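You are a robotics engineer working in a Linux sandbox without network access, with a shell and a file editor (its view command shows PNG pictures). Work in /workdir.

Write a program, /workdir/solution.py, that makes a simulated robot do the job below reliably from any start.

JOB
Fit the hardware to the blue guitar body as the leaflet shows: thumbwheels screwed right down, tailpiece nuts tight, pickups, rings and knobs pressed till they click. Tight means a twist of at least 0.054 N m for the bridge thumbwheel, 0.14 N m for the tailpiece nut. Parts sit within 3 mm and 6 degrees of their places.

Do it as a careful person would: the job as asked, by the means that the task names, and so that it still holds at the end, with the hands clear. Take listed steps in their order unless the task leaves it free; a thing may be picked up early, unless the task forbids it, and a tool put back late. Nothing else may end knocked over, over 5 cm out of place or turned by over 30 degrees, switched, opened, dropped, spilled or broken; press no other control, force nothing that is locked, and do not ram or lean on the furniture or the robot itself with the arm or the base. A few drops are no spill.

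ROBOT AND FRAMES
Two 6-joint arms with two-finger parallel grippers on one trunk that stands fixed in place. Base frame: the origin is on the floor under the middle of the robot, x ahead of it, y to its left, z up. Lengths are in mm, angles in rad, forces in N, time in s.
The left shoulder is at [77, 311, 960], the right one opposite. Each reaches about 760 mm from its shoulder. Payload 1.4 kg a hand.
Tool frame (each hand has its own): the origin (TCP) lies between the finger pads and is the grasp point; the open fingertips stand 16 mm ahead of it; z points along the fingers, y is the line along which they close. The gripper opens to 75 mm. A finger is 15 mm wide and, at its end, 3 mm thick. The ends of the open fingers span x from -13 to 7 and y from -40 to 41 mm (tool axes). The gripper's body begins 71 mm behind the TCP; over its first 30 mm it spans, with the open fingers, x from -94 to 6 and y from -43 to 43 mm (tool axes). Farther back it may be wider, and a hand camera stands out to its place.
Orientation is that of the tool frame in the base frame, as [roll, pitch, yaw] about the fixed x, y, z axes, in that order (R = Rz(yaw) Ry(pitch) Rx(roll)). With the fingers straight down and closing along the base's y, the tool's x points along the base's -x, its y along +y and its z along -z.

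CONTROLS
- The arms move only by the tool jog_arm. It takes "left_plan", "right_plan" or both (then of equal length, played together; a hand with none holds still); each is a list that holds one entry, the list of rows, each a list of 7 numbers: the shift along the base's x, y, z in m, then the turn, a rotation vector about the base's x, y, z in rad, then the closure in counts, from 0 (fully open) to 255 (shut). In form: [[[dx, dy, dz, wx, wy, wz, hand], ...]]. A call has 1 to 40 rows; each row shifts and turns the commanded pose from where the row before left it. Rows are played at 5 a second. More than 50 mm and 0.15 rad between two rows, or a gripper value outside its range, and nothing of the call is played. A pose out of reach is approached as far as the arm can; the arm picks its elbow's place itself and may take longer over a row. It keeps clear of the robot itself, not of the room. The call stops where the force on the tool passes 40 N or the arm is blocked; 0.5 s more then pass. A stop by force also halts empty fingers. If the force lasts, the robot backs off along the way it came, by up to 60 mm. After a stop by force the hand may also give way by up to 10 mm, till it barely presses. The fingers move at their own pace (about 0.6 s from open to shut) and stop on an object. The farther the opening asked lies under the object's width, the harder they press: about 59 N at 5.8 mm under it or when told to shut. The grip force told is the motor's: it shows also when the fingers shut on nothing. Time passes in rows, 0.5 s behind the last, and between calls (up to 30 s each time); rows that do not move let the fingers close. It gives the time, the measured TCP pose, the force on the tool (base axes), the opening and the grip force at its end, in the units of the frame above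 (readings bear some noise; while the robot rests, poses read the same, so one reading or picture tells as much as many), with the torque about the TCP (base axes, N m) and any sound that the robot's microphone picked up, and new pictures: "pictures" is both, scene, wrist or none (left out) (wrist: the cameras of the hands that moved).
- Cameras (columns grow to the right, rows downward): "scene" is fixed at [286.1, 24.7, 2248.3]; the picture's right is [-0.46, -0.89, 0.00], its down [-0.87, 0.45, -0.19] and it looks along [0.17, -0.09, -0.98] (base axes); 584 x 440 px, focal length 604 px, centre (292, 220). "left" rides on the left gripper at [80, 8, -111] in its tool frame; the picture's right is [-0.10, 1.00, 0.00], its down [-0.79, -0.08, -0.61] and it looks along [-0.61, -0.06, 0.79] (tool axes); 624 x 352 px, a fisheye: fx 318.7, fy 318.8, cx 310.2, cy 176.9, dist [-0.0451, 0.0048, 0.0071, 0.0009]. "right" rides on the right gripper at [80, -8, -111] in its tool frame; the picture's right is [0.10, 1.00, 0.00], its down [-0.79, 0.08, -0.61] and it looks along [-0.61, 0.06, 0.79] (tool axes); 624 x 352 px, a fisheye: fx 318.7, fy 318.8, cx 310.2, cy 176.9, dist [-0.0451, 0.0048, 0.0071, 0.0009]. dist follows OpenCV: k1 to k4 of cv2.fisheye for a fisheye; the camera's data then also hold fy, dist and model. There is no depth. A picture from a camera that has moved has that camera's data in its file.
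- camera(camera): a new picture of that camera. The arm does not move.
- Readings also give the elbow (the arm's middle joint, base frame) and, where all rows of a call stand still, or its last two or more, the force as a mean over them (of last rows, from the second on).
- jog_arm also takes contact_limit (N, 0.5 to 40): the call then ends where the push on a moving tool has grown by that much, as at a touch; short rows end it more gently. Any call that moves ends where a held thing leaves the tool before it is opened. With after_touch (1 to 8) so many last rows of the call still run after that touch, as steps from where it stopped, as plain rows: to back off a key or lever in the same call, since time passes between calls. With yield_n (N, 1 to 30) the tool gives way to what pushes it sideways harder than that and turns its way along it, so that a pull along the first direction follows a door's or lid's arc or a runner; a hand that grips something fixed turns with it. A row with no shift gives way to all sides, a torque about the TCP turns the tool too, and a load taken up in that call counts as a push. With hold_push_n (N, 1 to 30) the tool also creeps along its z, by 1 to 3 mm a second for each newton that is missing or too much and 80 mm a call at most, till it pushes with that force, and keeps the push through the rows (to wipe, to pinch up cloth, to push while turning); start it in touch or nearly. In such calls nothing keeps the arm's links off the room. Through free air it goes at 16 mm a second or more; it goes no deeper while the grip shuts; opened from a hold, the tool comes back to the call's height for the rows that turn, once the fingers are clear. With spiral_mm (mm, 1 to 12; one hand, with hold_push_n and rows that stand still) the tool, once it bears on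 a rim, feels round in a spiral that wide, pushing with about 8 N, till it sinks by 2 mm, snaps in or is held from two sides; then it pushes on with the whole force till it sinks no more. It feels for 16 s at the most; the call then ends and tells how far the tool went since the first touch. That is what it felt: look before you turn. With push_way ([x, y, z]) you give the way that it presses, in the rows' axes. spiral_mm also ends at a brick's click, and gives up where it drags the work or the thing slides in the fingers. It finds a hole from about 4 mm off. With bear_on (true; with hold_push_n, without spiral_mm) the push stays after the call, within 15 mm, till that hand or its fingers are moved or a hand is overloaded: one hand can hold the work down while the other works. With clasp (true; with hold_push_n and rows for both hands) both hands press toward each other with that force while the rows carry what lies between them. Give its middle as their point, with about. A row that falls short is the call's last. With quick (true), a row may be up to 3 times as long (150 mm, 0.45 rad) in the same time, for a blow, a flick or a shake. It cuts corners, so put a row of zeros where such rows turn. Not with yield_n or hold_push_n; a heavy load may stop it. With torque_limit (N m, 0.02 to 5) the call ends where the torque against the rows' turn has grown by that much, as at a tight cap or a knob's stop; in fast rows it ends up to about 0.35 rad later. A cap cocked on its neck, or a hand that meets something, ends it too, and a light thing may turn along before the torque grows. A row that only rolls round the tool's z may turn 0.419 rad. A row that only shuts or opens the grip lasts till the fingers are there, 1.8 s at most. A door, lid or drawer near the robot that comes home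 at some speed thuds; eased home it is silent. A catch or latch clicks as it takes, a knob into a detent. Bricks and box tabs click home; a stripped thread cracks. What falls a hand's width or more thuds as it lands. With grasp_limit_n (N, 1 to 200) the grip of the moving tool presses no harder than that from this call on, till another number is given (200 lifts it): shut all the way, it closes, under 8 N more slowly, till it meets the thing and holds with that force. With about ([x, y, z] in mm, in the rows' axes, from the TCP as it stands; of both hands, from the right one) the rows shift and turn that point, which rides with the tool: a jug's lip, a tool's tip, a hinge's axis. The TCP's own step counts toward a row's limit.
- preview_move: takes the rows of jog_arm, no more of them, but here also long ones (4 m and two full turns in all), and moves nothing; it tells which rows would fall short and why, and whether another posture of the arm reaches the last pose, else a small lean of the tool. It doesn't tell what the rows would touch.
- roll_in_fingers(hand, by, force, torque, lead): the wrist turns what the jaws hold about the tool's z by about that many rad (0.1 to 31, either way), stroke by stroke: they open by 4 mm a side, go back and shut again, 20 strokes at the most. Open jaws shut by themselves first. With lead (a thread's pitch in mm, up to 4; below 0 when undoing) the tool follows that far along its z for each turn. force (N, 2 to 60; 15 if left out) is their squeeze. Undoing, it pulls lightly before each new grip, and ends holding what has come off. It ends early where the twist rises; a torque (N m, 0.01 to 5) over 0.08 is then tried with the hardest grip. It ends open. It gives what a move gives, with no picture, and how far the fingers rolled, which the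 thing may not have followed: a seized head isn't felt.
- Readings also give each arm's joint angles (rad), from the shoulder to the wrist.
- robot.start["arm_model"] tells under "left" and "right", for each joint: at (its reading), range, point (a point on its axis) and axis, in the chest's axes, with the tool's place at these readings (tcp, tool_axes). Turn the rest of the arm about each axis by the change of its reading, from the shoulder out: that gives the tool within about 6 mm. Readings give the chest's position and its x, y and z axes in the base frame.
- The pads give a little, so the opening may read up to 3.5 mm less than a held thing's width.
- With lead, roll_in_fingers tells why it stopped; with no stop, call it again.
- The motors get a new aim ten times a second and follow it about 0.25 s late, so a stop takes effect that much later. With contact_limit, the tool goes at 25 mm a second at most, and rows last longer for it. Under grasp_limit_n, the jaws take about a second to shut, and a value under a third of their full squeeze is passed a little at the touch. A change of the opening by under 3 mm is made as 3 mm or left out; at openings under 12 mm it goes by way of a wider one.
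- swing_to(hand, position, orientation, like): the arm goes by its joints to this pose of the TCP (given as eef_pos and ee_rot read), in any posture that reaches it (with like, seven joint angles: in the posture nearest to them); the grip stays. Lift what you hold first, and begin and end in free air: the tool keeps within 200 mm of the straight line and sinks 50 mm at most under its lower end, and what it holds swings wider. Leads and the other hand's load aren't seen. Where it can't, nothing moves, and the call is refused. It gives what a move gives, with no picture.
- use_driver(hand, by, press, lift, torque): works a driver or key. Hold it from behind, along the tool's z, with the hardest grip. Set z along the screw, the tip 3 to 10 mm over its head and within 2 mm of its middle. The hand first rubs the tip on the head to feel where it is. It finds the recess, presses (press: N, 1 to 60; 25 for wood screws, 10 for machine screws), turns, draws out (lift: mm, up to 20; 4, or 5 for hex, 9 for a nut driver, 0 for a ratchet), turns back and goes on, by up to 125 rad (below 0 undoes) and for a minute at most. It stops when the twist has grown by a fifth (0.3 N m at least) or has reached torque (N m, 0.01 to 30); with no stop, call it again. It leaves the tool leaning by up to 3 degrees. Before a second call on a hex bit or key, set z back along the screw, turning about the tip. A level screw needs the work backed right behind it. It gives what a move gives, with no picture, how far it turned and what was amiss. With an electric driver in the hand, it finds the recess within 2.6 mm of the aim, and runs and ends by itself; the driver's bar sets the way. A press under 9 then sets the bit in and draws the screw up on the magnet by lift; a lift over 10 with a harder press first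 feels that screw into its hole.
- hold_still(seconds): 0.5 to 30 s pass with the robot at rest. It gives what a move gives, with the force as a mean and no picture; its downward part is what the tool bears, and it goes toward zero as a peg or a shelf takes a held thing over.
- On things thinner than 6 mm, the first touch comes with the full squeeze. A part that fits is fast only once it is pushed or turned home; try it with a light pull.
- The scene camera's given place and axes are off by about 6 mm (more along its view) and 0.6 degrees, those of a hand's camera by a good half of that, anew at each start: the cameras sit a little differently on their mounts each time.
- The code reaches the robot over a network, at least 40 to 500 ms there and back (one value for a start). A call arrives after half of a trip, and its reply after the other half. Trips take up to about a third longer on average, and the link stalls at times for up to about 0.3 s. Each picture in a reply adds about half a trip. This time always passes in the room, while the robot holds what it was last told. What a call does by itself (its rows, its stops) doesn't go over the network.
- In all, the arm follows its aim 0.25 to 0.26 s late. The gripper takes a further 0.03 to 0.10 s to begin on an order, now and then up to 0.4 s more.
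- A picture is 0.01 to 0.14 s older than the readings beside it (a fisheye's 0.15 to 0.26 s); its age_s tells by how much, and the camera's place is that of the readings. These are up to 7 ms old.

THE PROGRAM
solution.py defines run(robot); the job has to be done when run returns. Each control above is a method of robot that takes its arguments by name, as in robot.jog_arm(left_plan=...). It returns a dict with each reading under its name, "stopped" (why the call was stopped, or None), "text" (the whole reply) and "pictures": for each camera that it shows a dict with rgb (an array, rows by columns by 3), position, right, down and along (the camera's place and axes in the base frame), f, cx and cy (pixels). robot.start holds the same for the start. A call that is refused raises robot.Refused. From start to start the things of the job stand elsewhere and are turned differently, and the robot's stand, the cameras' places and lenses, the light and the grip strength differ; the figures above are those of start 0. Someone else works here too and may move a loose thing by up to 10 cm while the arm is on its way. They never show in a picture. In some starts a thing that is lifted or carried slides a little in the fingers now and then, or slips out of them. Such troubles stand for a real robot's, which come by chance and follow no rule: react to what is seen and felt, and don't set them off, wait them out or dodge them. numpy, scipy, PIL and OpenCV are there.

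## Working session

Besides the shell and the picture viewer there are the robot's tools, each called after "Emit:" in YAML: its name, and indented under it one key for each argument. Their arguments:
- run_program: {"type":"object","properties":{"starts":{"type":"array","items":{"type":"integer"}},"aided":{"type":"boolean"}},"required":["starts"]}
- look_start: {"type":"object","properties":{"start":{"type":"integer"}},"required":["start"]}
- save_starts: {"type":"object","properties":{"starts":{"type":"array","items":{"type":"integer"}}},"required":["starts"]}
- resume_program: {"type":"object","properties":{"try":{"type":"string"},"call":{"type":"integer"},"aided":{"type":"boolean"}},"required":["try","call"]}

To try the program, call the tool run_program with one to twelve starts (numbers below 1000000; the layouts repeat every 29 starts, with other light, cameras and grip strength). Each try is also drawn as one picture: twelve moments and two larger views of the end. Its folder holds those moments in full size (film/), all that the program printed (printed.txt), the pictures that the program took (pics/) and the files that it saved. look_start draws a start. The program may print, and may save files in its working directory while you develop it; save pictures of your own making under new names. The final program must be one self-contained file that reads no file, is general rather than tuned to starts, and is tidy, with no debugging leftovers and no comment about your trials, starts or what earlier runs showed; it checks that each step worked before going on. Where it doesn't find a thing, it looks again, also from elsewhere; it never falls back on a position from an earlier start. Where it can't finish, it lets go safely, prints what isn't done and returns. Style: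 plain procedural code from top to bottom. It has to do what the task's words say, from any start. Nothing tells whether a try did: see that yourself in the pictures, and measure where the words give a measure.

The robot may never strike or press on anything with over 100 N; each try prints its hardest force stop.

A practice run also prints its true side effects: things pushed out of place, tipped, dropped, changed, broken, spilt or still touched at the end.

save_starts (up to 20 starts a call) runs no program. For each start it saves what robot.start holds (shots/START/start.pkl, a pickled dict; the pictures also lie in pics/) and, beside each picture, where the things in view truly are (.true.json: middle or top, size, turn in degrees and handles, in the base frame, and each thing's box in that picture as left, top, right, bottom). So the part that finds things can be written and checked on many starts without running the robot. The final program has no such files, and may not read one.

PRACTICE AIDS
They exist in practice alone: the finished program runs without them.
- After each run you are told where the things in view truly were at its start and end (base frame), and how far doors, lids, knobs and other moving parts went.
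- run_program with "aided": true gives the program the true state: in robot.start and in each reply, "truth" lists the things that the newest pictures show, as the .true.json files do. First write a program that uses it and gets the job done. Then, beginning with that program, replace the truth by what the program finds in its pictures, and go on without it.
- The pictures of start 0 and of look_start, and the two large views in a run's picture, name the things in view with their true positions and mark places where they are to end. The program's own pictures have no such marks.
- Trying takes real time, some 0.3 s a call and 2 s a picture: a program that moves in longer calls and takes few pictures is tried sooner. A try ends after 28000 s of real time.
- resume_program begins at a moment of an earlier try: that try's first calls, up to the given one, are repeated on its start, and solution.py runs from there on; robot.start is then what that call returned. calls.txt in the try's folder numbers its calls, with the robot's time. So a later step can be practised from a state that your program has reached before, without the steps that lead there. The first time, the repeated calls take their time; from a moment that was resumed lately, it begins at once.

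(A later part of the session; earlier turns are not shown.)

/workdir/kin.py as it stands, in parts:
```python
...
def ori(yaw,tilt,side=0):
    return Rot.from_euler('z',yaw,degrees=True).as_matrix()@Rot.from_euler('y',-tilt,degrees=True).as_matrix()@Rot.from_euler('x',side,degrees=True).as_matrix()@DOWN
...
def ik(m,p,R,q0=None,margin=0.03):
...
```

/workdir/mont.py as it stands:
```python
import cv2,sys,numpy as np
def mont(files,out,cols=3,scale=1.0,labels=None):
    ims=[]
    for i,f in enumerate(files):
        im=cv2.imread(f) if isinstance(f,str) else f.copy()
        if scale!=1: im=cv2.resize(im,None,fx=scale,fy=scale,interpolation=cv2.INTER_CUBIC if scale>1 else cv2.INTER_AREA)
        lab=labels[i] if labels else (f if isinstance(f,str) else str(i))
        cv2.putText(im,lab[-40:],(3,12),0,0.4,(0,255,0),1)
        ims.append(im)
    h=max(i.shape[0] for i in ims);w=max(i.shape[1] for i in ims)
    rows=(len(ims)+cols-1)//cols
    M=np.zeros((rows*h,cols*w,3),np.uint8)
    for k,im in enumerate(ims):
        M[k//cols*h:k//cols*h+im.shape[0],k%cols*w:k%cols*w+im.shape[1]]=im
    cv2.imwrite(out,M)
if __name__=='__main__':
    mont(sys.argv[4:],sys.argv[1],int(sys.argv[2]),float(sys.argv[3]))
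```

View /workdir/v/a.png

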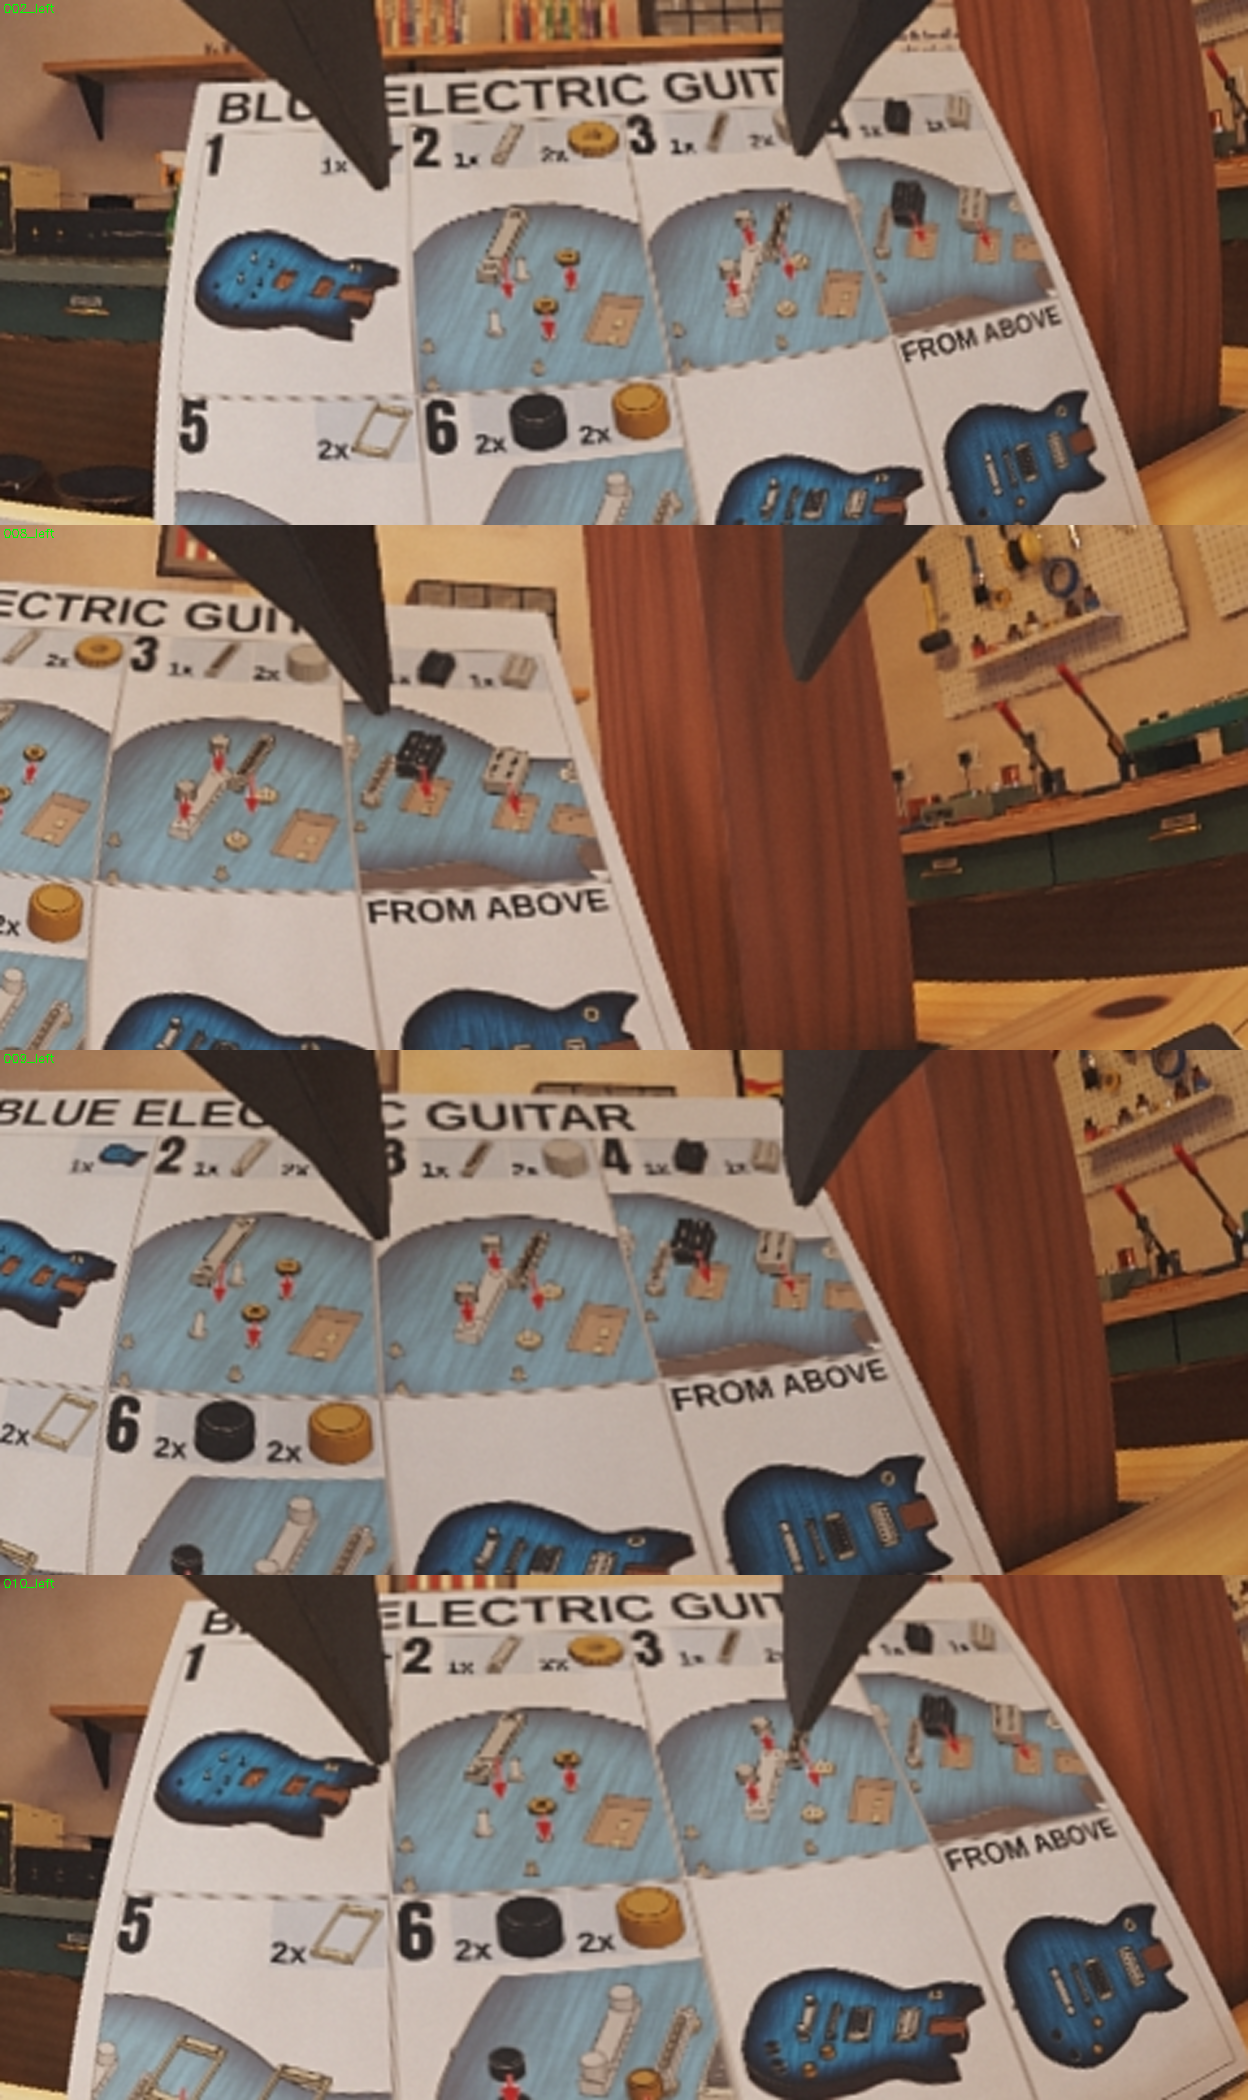

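```bash
cd /workdir; cat > exlib.py <<'E'
import pickle
class X:
    def __init__(s,robot):
        s.robot=robot; s.r=robot.start; s.log=[]; s.grip={'left':0,'right':0}; s.keep(s.r)
    def keep(s,r):
        s.r=r; s.log.append(r)
    def save(s):
        pickle.dump(s.log,open('log.pkl','wb'))
    def pose(s,hand):
        return np.array(s.r[hand+'_eef_pos']),Rot.from_euler('xyz',s.r[hand+'_ee_rot']).as_matrix()
    def say(s,tag,hand):
        r=s.r
        extra=[l for l in r['text'].split('\n') if not l.startswith(('left_','right_','time','chest','left joints','right joints'))]
        print(len(s.log)-1,tag,hand,r[hand+'_eef_pos'],r[hand+'_ee_rot'],'F',r[hand+'_contact_force'],'M',r[hand+'_moment'],'w',r[hand+'_width'],r[hand+'_grip_force'],r['stopped'],extra)
    def go(s,hand,p,R,grip=None,pic='wrist',step=30,still=2,**kw):
        if grip is not None: s.grip[hand]=grip
        grip=s.grip[hand]
        p0,R0=s.pose(hand)
        if R is None: R=R0
        d=np.array(p)-p0; w=Rot.from_matrix(R@R0.T).as_rotvec()
        n=min(int(max(np.linalg.norm(d)/step,np.linalg.norm(w)/0.1,0))+1,40-still)
        rows=[[float(v) for v in list(d/n/1000)+list(w/n)]+[grip]]*n+[[0]*6+[grip]]*still
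        s.keep(s.robot.jog_arm(**{hand+'_plan':[rows]},pictures=pic,**kw))
        s.say('GO '+str(np.round(p,1)),hand)
        return s.r
    def rel(s,hand,d,**k):
        return s.go(hand,s.pose(hand)[0]+d,None,**k)
    def near(s,hand,p,yaw=0,extra=0,**k):
        y0=300 if hand=='left' else -300
        az=np.degrees(np.arctan2(p[1]-y0,p[0]-60))
        m=s.robot.start['arm_model'][hand]
        for t in range(0,70,2):
            R=ori(az,t)@Rot.from_euler('z',-yaw,degrees=True).as_matrix()
            if ik(m,np.array(p)+15*np.array([np.cos(np.radians(az)),np.sin(np.radians(az)),0]),R)[1]<1: break
        return s.go(hand,p,ori(az,t+extra)@Rot.from_euler('z',-yaw,degrees=True).as_matrix(),**k)
E
cat > ex2.py <<'E'
def run(robot):
    x=X(robot)
    try:
        x.near('left',[450,300,920])
        for p in ([400,380,850],[500,380,830],[590,400,810],[600,370,800],[540,350,800],[450,320,800],[500,250,880],[520,180,870],[560,140,860],[600,130,850],[640,130,850],[670,120,850],[640,90,840],[600,80,840],[560,90,840],[620,40,850],[560,20,880],[640,170,920],[560,100,930]):
            x.near('left',p)
        x.near('left',[540,120,870],yaw=50); x.near('left',[540,120,870],yaw=-50)
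        x.near('left',[520,120,870],yaw=-90); x.near('left',[480,200,880],yaw=-50)
        x.near('left',[400,350,950])
        x.near('right',[400,-200,930])
        for p in ([380,-300,860],[400,-260,810],[400,-340,810],[490,-300,820],[500,-260,800],[600,-300,830],[600,-200,880],[600,-120,850],[650,-100,840],[620,-60,830],[600,0,850],[630,30,840],[520,-60,900],[500,0,880],[640,-120,930]):
            x.near('right',p)
        x.near('right',[520,-100,870],yaw=50); x.near('right',[520,-100,870],yaw=-50)
        x.near('right',[400,-300,950])
    finally: x.save()
E
cat kin.py exlib.py ex2.py > solution.py
```

```text
(no output)
```

Emit:
run_program:
  starts: [1]
  aided: true

```text
start 1: the program ran to its end; ended at 98 s after 44 calls; force stops 0; side effects: none; picture: runs/006_start1/film.png
truly, at the start (base frame, mm): saddle bridge middle [359.0, -339.0, 753.0], turned -90.0 degrees; stop tailpiece middle [359.0, -259.0, 753.0], turned -90.0 degrees; silver neck pickup middle [586.0, -345.0, 760.0], turned -177.0 degrees; pickup ring middle [470.0, -339.0, 750.0], turned -90.0 degrees; black bridge pickup middle [575.0, -260.0, 760.0], turned -90.0 degrees; pickup ring middle [470.0, -259.0, 750.0], turned -90.0 degrees; bridge thumbwheel middle [583.0, 426.0, 756.0], turned -90.0 degrees; tailpiece nut middle [515.0, 454.0, 753.0], turned -93.0 degrees; gold volume knob middle [514.0, 506.0, 748.0], turned 93.0 degrees; black tone knob middle [386.0, 514.0, 748.0], turned -83.0 degrees; bridge thumbwheel middle [583.0, 350.0, 756.0], turned -90.0 degrees; tailpiece nut middle [513.0, 350.0, 753.0], turned -90.0 degrees; gold volume knob middle [437.0, 316.0, 754.0], turned 113.0 degrees; black tone knob middle [363.0, 344.0, 754.0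], turned -170.0 degrees; knob tray middle [478.0, 388.0, 749.0], turned -90.0 degrees; blue guitar body middle [610.0, 50.0, 777.0], turned -90.0 degrees
truly, at the end (base frame, mm): saddle bridge middle [359.0, -339.0, 753.0], turned -90.0 degrees; stop tailpiece middle [359.0, -259.0, 753.0], turned -90.0 degrees; silver neck pickup middle [586.0, -345.0, 760.0], turned -177.0 degrees; pickup ring middle [470.0, -339.0, 750.0], turned -90.0 degrees; black bridge pickup middle [575.0, -260.0, 760.0], turned -90.0 degrees; pickup ring middle [470.0, -259.0, 750.0], turned -90.0 degrees; bridge thumbwheel middle [583.0, 426.0, 756.0], turned -90.0 degrees; tailpiece nut middle [515.0, 454.0, 753.0], turned -93.0 degrees; gold volume knob middle [514.0, 506.0, 748.0], turned 93.0 degrees; black tone knob middle [386.0, 514.0, 748.0], turned -83.0 degrees; bridge thumbwheel middle [583.0, 350.0, 756.0], turned -90.0 degrees; tailpiece nut middle [513.0, 350.0, 753.0], turned -90.0 degrees; gold volume knob middle [437.0, 316.0, 754.0], turned 113.0 degrees; black tone knob middle [363.0, 344.0, 754.0], turned -170.0 degrees; pickup tray middle [462.0, -299.0, 746.0], turned -90.0 degrees; knob tray middle [478.0, 388.0, 749.0], turned -90.0 degrees
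-3.14, -0.004, -2.863] F [-1.9, -0.2, -0.7] M [0.01, -0.03, 0.0] w 75.0 0.0 None []
27 GO [ 380 -300  860] right [382.6, -297.9, 859.5] [-3.14, 0.003, -3.135] F [0.5, 0.9, 0.8] M [-0.05, 0.03, -0.01] w 75.0 0.1 None []
28 GO [ 400 -260  810] right [398.4, -262.9, 810.7] [3.138, -0.004, -3.028] F [-1.0, -0.9, 0.4] M [-0.02, 0.01, -0.01] w 75.0 0.1 None []
29 GO [ 400 -340  810] right [401.3, -338.1, 809.6] [-3.141, 0.005, 3.028] F [-1.5, 0.6, -0.8] M [0.02, 0.02, -0.02] w 75.0 0.0 None []
30 GO [ 490 -300  820] right [490.8, -301.1, 820.4] [3.14, 0.007, 3.138] F [-3.4, -0.2, -0.5] M [0.01, -0.01, -0.02] w 75.0 0.1 None []
31 GO [ 500 -260  800] right [497.2, -259.3, 800.0] [3.142, -0.01, -3.049] F [-3.1, -1.0, -0.1] M [0.03, 0.07, 0.03] w 75.0 0.1 None []
32 GO [ 600 -300  830] right [601.3, -298.9, 829.3] [-3.138, 0.349, -3.138] F [-8.5, 0.2, 0.1] M [-0.01, -0.06, 0.0] w 75.0 0.0 None []
33 GO [ 600 -200  880] right [599.2, -201.3, 873.9] [-3.142, 0.408, -2.958] F [-0.9, 0.4, -0.9] M [0.04, -0.01, 0.01] w 75.0 0.0 None []
34 GO [ 600 -120  850] right [603.3, -118.8, 862.1] [-3.141, 0.511, -2.818] F [6.6, 1.5, 1.5] M [-0.04, 0.05, -0.05] w 75.0 0.1 None []
35 GO [ 650 -100  840] right [648.7, -102.1, 835.4] [-3.141, 0.682, -2.818] F [-1.2, -0.7, 0.1] M [0.02, 0.05, 0.01] w 75.0 0.1 None []
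36 GO [620 -60 830] right [619.5, -59.9, 825.7] [3.14, 0.632, -2.74] F [-1.5, -1.1, -0.5] M [0.0, -0.01, 0.01] w 75.0 0.1 None []
37 GO [600   0 850] right [601.6, 1.3, 853.2] [3.142, 0.668, -2.632] F [5.2, 2.0, -1.0] M [-0.04, 0.01, 0.08] w 75.0 0.1 None []
38 GO [630  30 840] right [629.2, 28.5, 842.4] [3.138, 0.831, -2.62] F [-2.3, -1.2, 0.0] M [-0.02, 0.03, 0.0] w 75.0 0.1 None []
39 GO [520 -60 900] right [520.5, -58.2, 892.7] [-3.138, 0.347, -2.655] F [0.1, -0.4, 0.0] M [0.02, -0.01, 0.03] w 75.0 0.0 None []
40 GO [500   0 880] right [500.1, -3.1, 885.5] [3.141, 0.36, -2.547] F [-0.6, -0.5, -0.5] M [-0.03, 0.01, 0.01] w 75.0 0.1 None []
41 GO [ 640 -120  930] right [638.6, -118.2, 932.6] [-3.138, 0.731, -2.837] F [-3.2, -0.2, -2.2] M [0.0, -0.05, -0.02] w 75.0 0.1 None []
42 GO [ 520 -100  870] right [521.9, -99.2, 867.0] [-3.011, 0.119, -1.857] F [3.0, 1.6, 0.3] M [0.02, 0.04, -0.01] w 75.0 0.1 None []
43 GO [ 520 -100  870] right [518.1, -99.1, 867.1] [3.014, 0.103, 2.686] F [3.1, 0.7, -0.2] M [0.02, 0.03, 0.03] w 75.0 0.1 None []
44 GO [ 400 -300  950] right [404.0, -297.9, 951.4] [3.133, -0.002, 3.131] F [0.7, 0.8, 0.6] M [0.03, -0.03, -0.02] w 75.0 0.0 None []
```

```bash
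cd /workdir; ls runs; ls runs/006*
```

```text
002_start1
004_start0
005_start1
006_start1
calls.txt
film
film.png
log.pkl
pics
printed.txt
solution.py
```

```bash
cd /workdir; cat > show.py <<'E'
import pickle,sys,cv2,numpy as np
from mont import mont
def load(run): return pickle.load(open(f'runs/{run}/log.pkl','rb'))
def show(L,idx,out='v/a.png',cols=2,scale=1.5,crop=None,cam=None):
    ims=[];lab=[]
    for i in idx:
        for c,p in L[i]['pictures'].items():
            if (cam and c!=cam) or (not cam and c=='scene'): continue
            im=p['rgb'][:,:,::-1]
            if c!='scene': im=im[::-1,::-1]
            if crop: im=im[crop[1]:crop[3],crop[0]:crop[2]]
            ims.append(np.ascontiguousarray(im));lab.append(f'{i} {c}')
    mont(ims,out,cols,scale,lab)
E
python3 - <<'E'
from show import *
L=load('006_start1')
show(L,[2,4,5,7,10,12],'v/a.png')
show(L,[28,29,31,32,35,36],'v/b.png')
E
```

```text
(no output)
```

View /workdir/v/a.png

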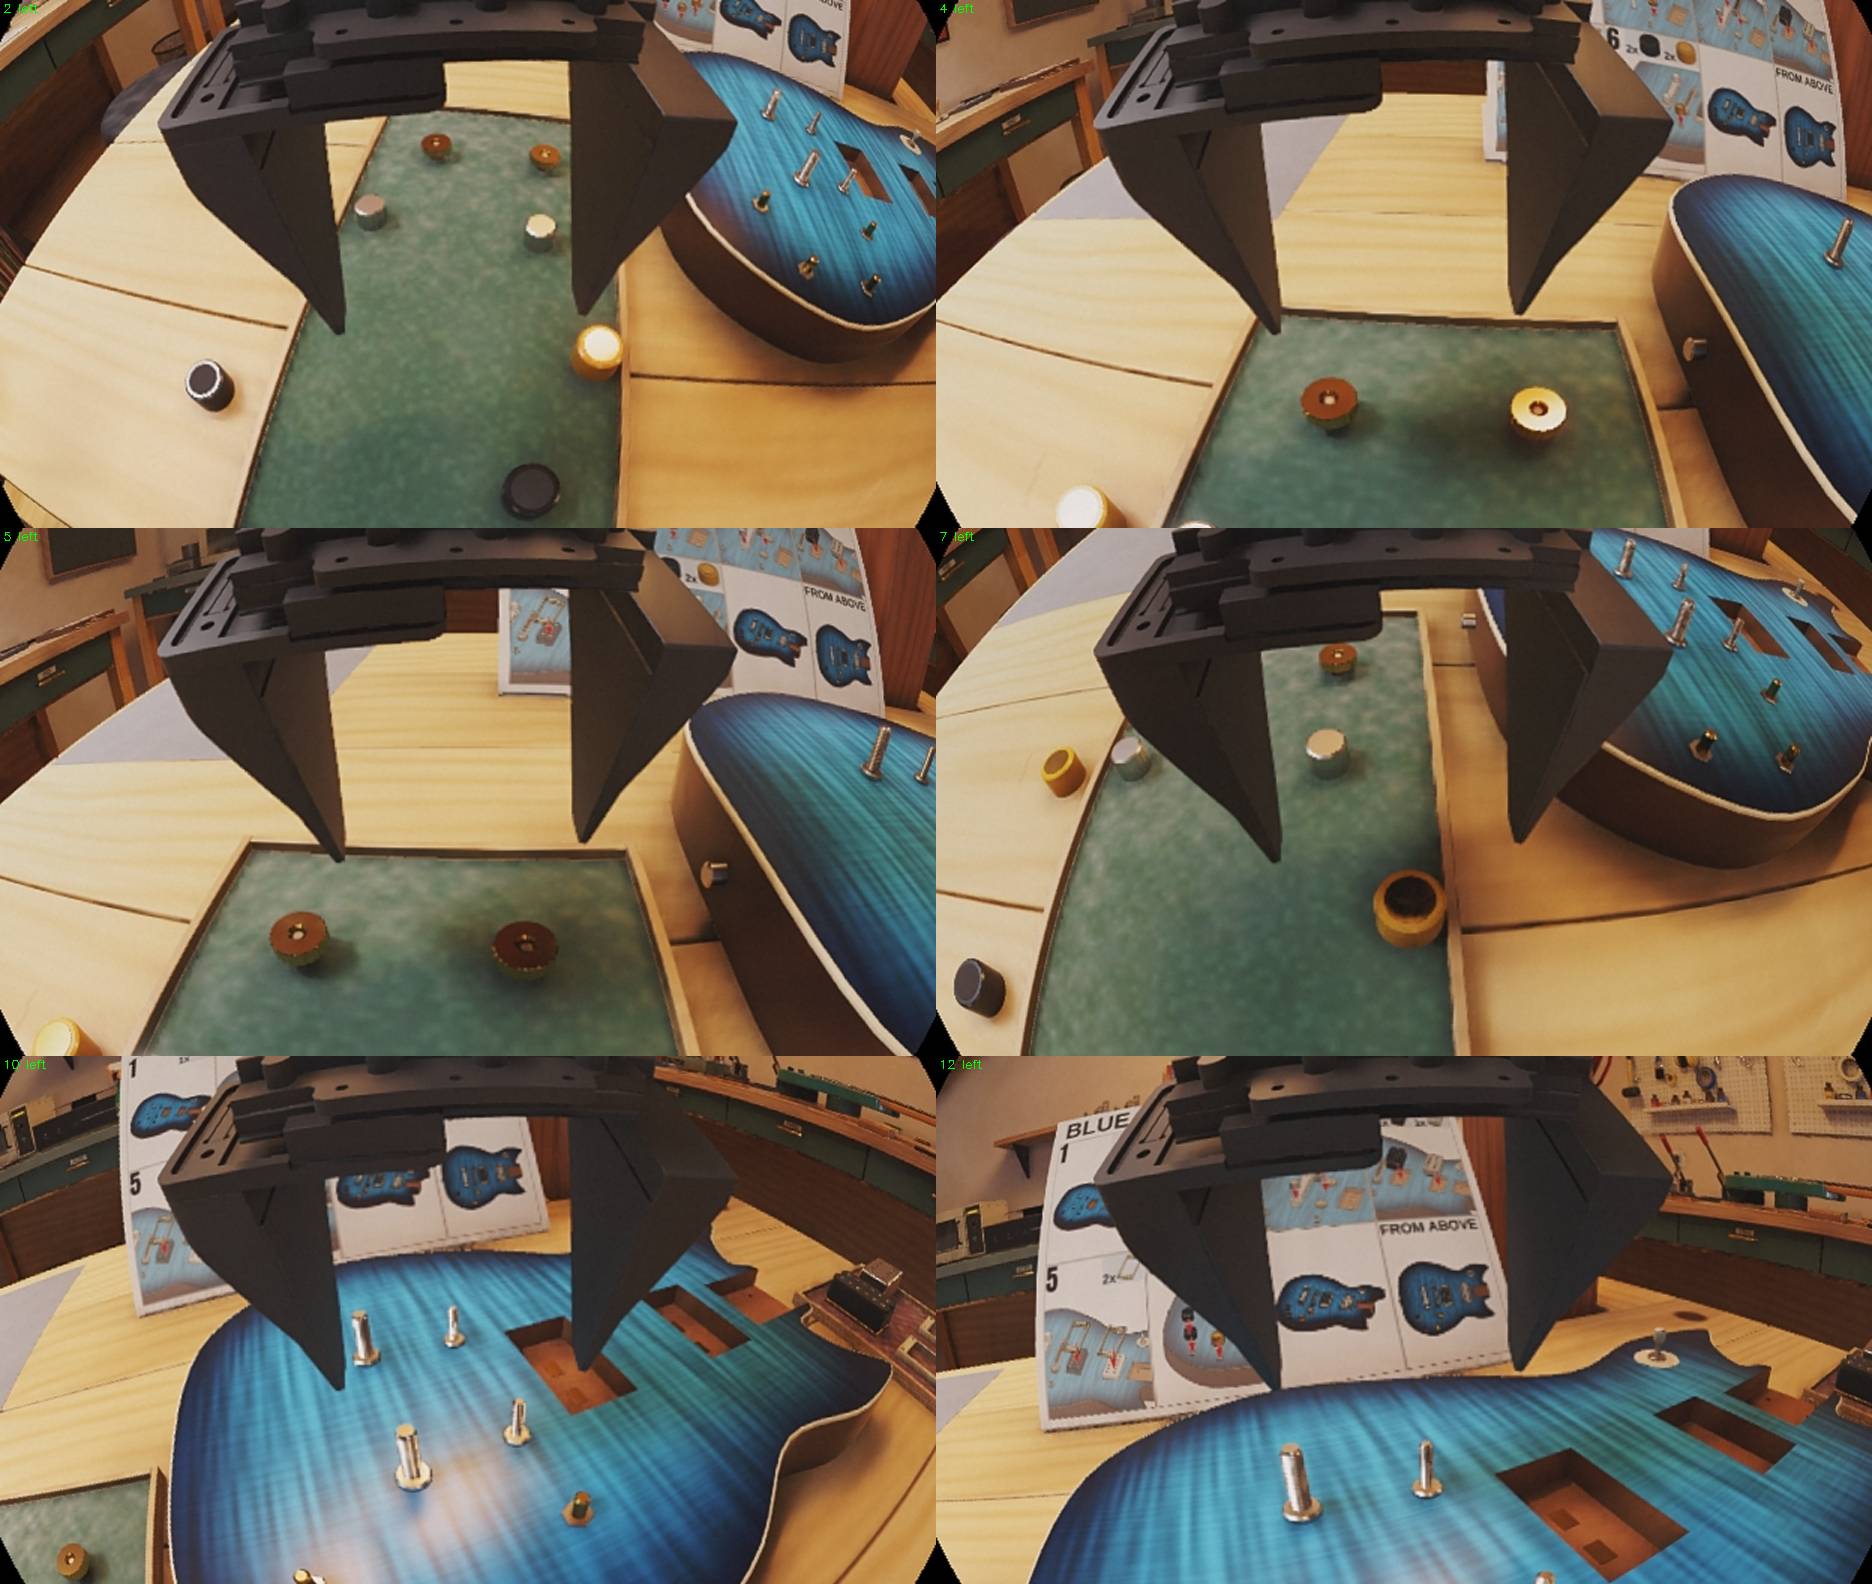

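View /workdir/v/b.png

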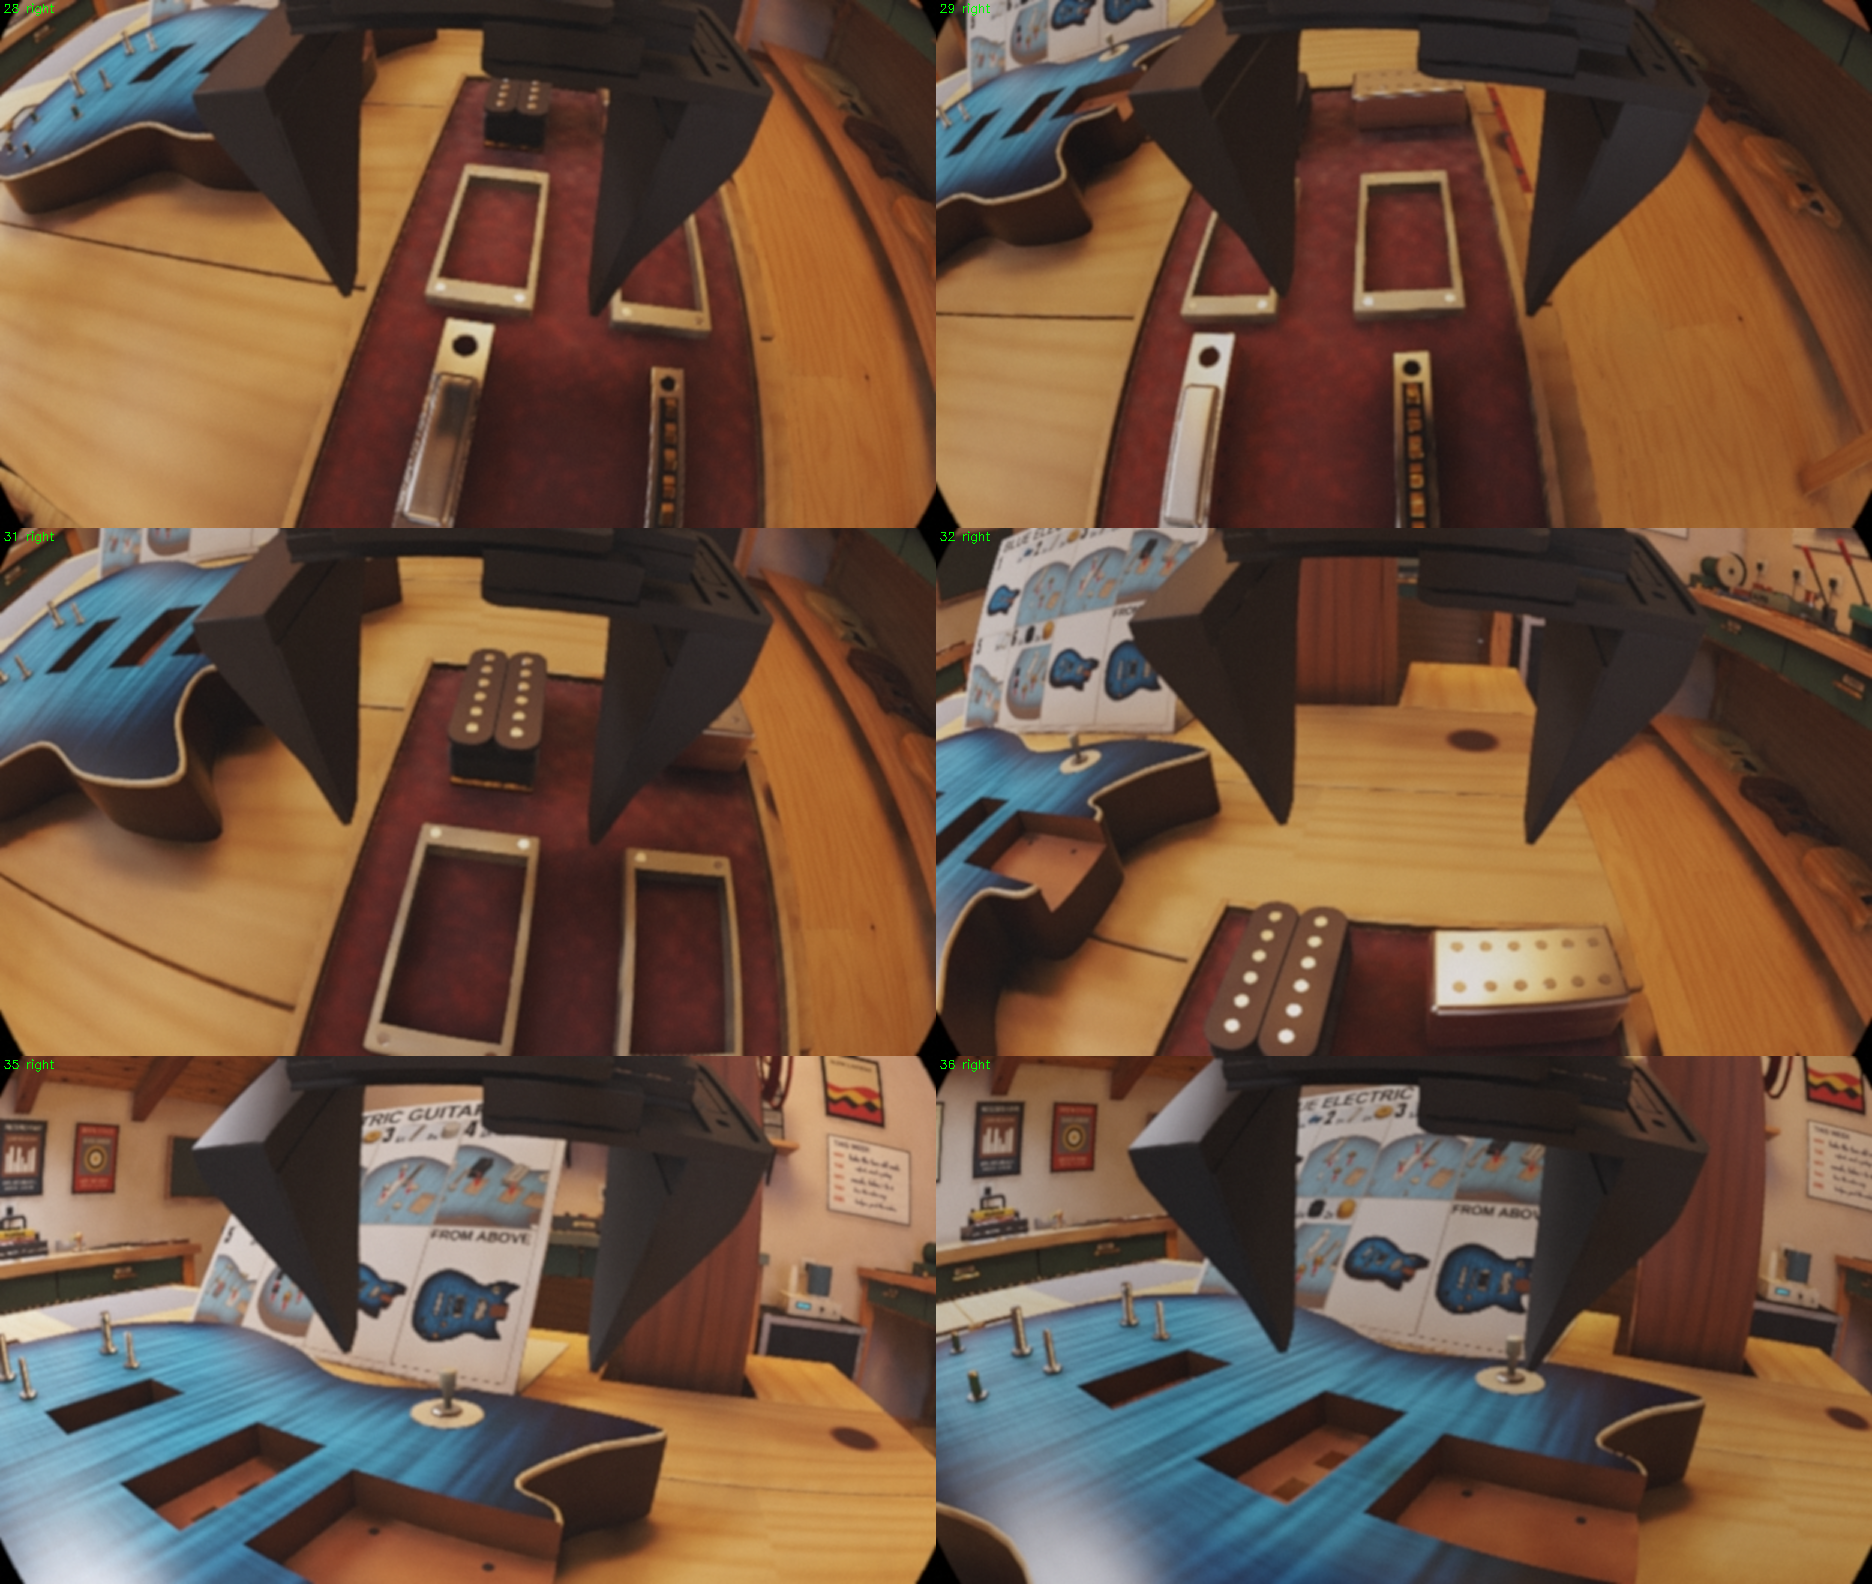

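```bash
cd /workdir; cat > cam.py <<'E'
import numpy as np, cv2
from scipy.spatial.transform import Rotation as Rot
def camRt(p):
    R=np.array([p['right'],p['down'],p['along']]).T
    U,_,V=np.linalg.svd(R)
    return U@V,np.array(p['position'],float)
def projc(p,X):
    x,y,z=X[...,0],X[...,1],X[...,2]
    if 'dist' in p:
        r=np.hypot(x,y)+1e-9;th=np.arctan2(r,z);k=p['dist'];t2=th*th
        d=th*(1+t2*(k[0]+t2*(k[1]+t2*(k[2]+t2*k[3]))))/r
        return np.stack([p['cx']+p['f']*x*d,p['cy']+p['fy']*y*d],-1)
    return np.stack([p['cx']+p['f']*x/z,p['cy']+p['f']*y/z],-1)
def proj(p,X,Rt=None):
    R,t=Rt or camRt(p)
    return projc(p,(np.asarray(X,float)-t)@R)
def rayc(p,uv):
    uv=np.asarray(uv,float)
    x=(uv[...,0]-p['cx'])/p['f'];y=(uv[...,1]-p['cy'])/p.get('fy',p['f'])
    if 'dist' in p:
        d=np.hypot(x,y)+1e-12;th=d.copy();k=p['dist']
        for _ in range(8):
            t2=th*th;th=d/(1+t2*(k[0]+t2*(k[1]+t2*(k[2]+t2*k[3]))))
        return np.stack([x/d*np.sin(th),y/d*np.sin(th),np.cos(th)],-1)
    v=np.stack([x,y,np.ones_like(x)],-1);return v/np.linalg.norm(v,axis=-1,keepdims=True)
def onplane(p,uv,z,Rt=None):
    R,t=Rt or camRt(p)
    d=rayc(p,uv)@R.T
    return t+d*((z-t[2])/d[...,2])[...,None]
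def ortho(p,x0,x1,y0,y1,z,res=1.0,Rt=None):
    xs=np.arange(x1,x0,-res);ys=np.arange(y1,y0,-res)
    Xg,Yg=np.meshgrid(xs,ys,indexing='ij')
    uv=proj(p,np.stack([Xg,Yg,np.full_like(Xg,z)],-1),Rt).astype(np.float32)
    return cv2.remap(p['rgb'],uv[...,0],uv[...,1],cv2.INTER_LINEAR)
E
python3 - <<'E'
from show import *;from cam import *
L=load('006_start1')
ims=[];lab=[]
for i,c in [(0,'scene'),(9,'left'),(10,'left'),(13,'left'),(19,'left'),(20,'left'),(34,'right'),(40,'right'),(41,'right')]:
    im=ortho(L[i]['pictures'][c],420,800,-200,300,785,0.85)[:,:,::-1].copy()
    for x in range(450,800,50): cv2.line(im,(0,int((800-x)/.85)),(1000,int((800-x)/.85)),(0,255,0),1);cv2.putText(im,str(x),(0,int((800-x)/.85)),0,0.4,(0,255,0))
    for y in range(-150,300,50): cv2.line(im,(int((300-y)/.85),0),(int((300-y)/.85),1000),(0,255,0),1);cv2.putText(im,str(y),(int((300-y)/.85),440),0,0.4,(0,255,0))
    ims.append(im);lab.append(f'{i}{c}')
mont(ims,'v/a.png',3,1,lab)
E
```

```text
(no output)
```

View /workdir/v/a.png

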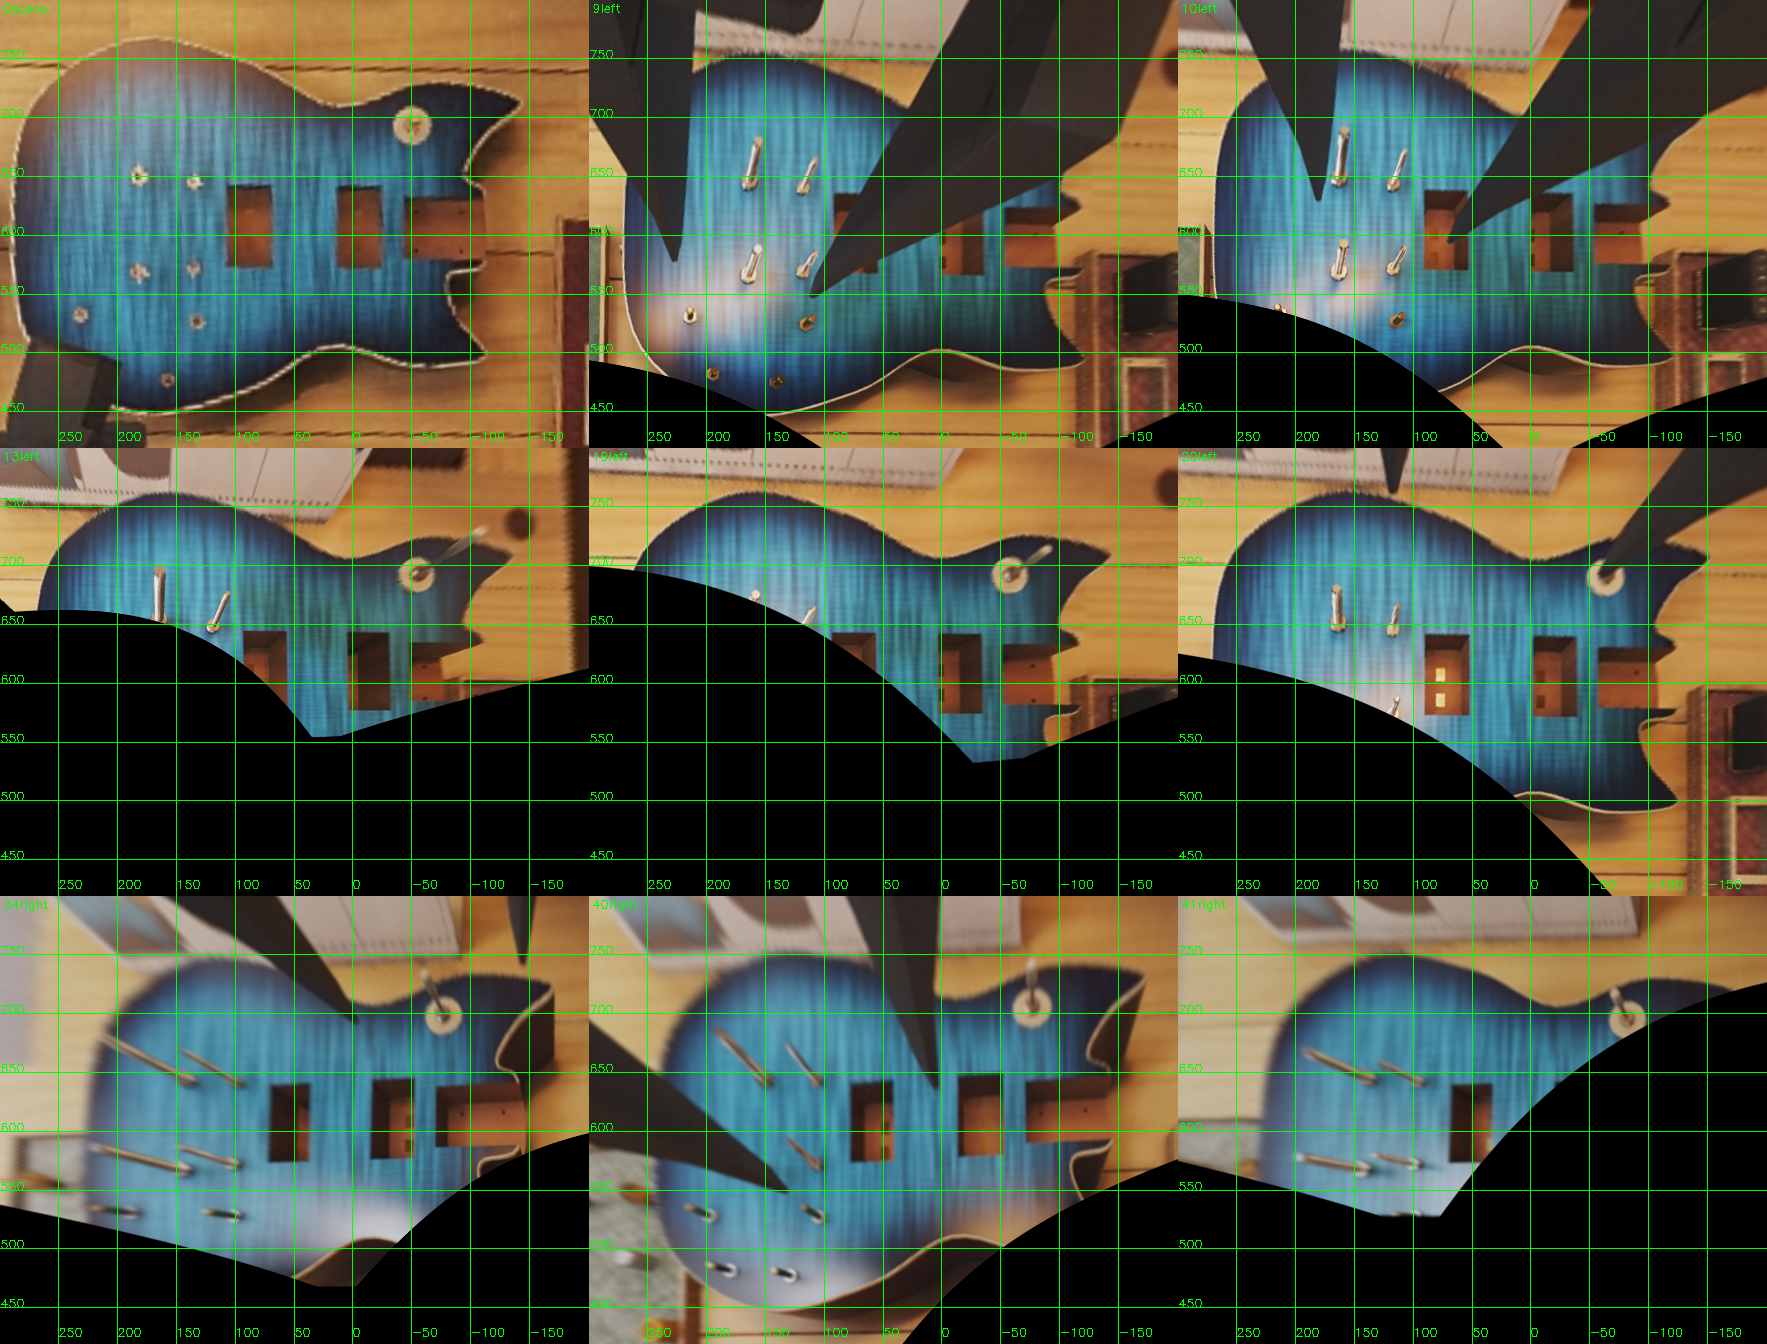

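```bash
cd /workdir; cat > ex3.py <<'E'
def run(robot):
    x=X(robot)
    try:
        x.near('right',[350,-300,950],pic='none')
        R=ori(-20,30)
        tip=np.array([600,76,830.])
        x.go('left',tip-16*R[:,2]+[0,0,50],R,grip=255,pic='none')
        x.go('left',tip-16*R[:,2],R)
        x.go('left',tip-16*R[:,2]-[0,0,35],R,step=10)
        x.go('left',tip-16*R[:,2]-[0,0,75],R,step=4,contact_limit=12,pic='both')
        for k in range(5):
            x.rel('left',[-20,0,0],step=4,pic='both' if k%2==0 else 'none')
            print([t for t in x.r.get('truth',[]) if 'body' in t['name']])
        x.rel('left',[0,0,80])
        x.near('left',[300,450,980],pic='both')
        print([t for t in x.r.get('truth',[]) if 'body' in t['name']])
    finally: x.save()
E
cat kin.py exlib.py ex3.py > solution.py
```

```text
(no output)
```

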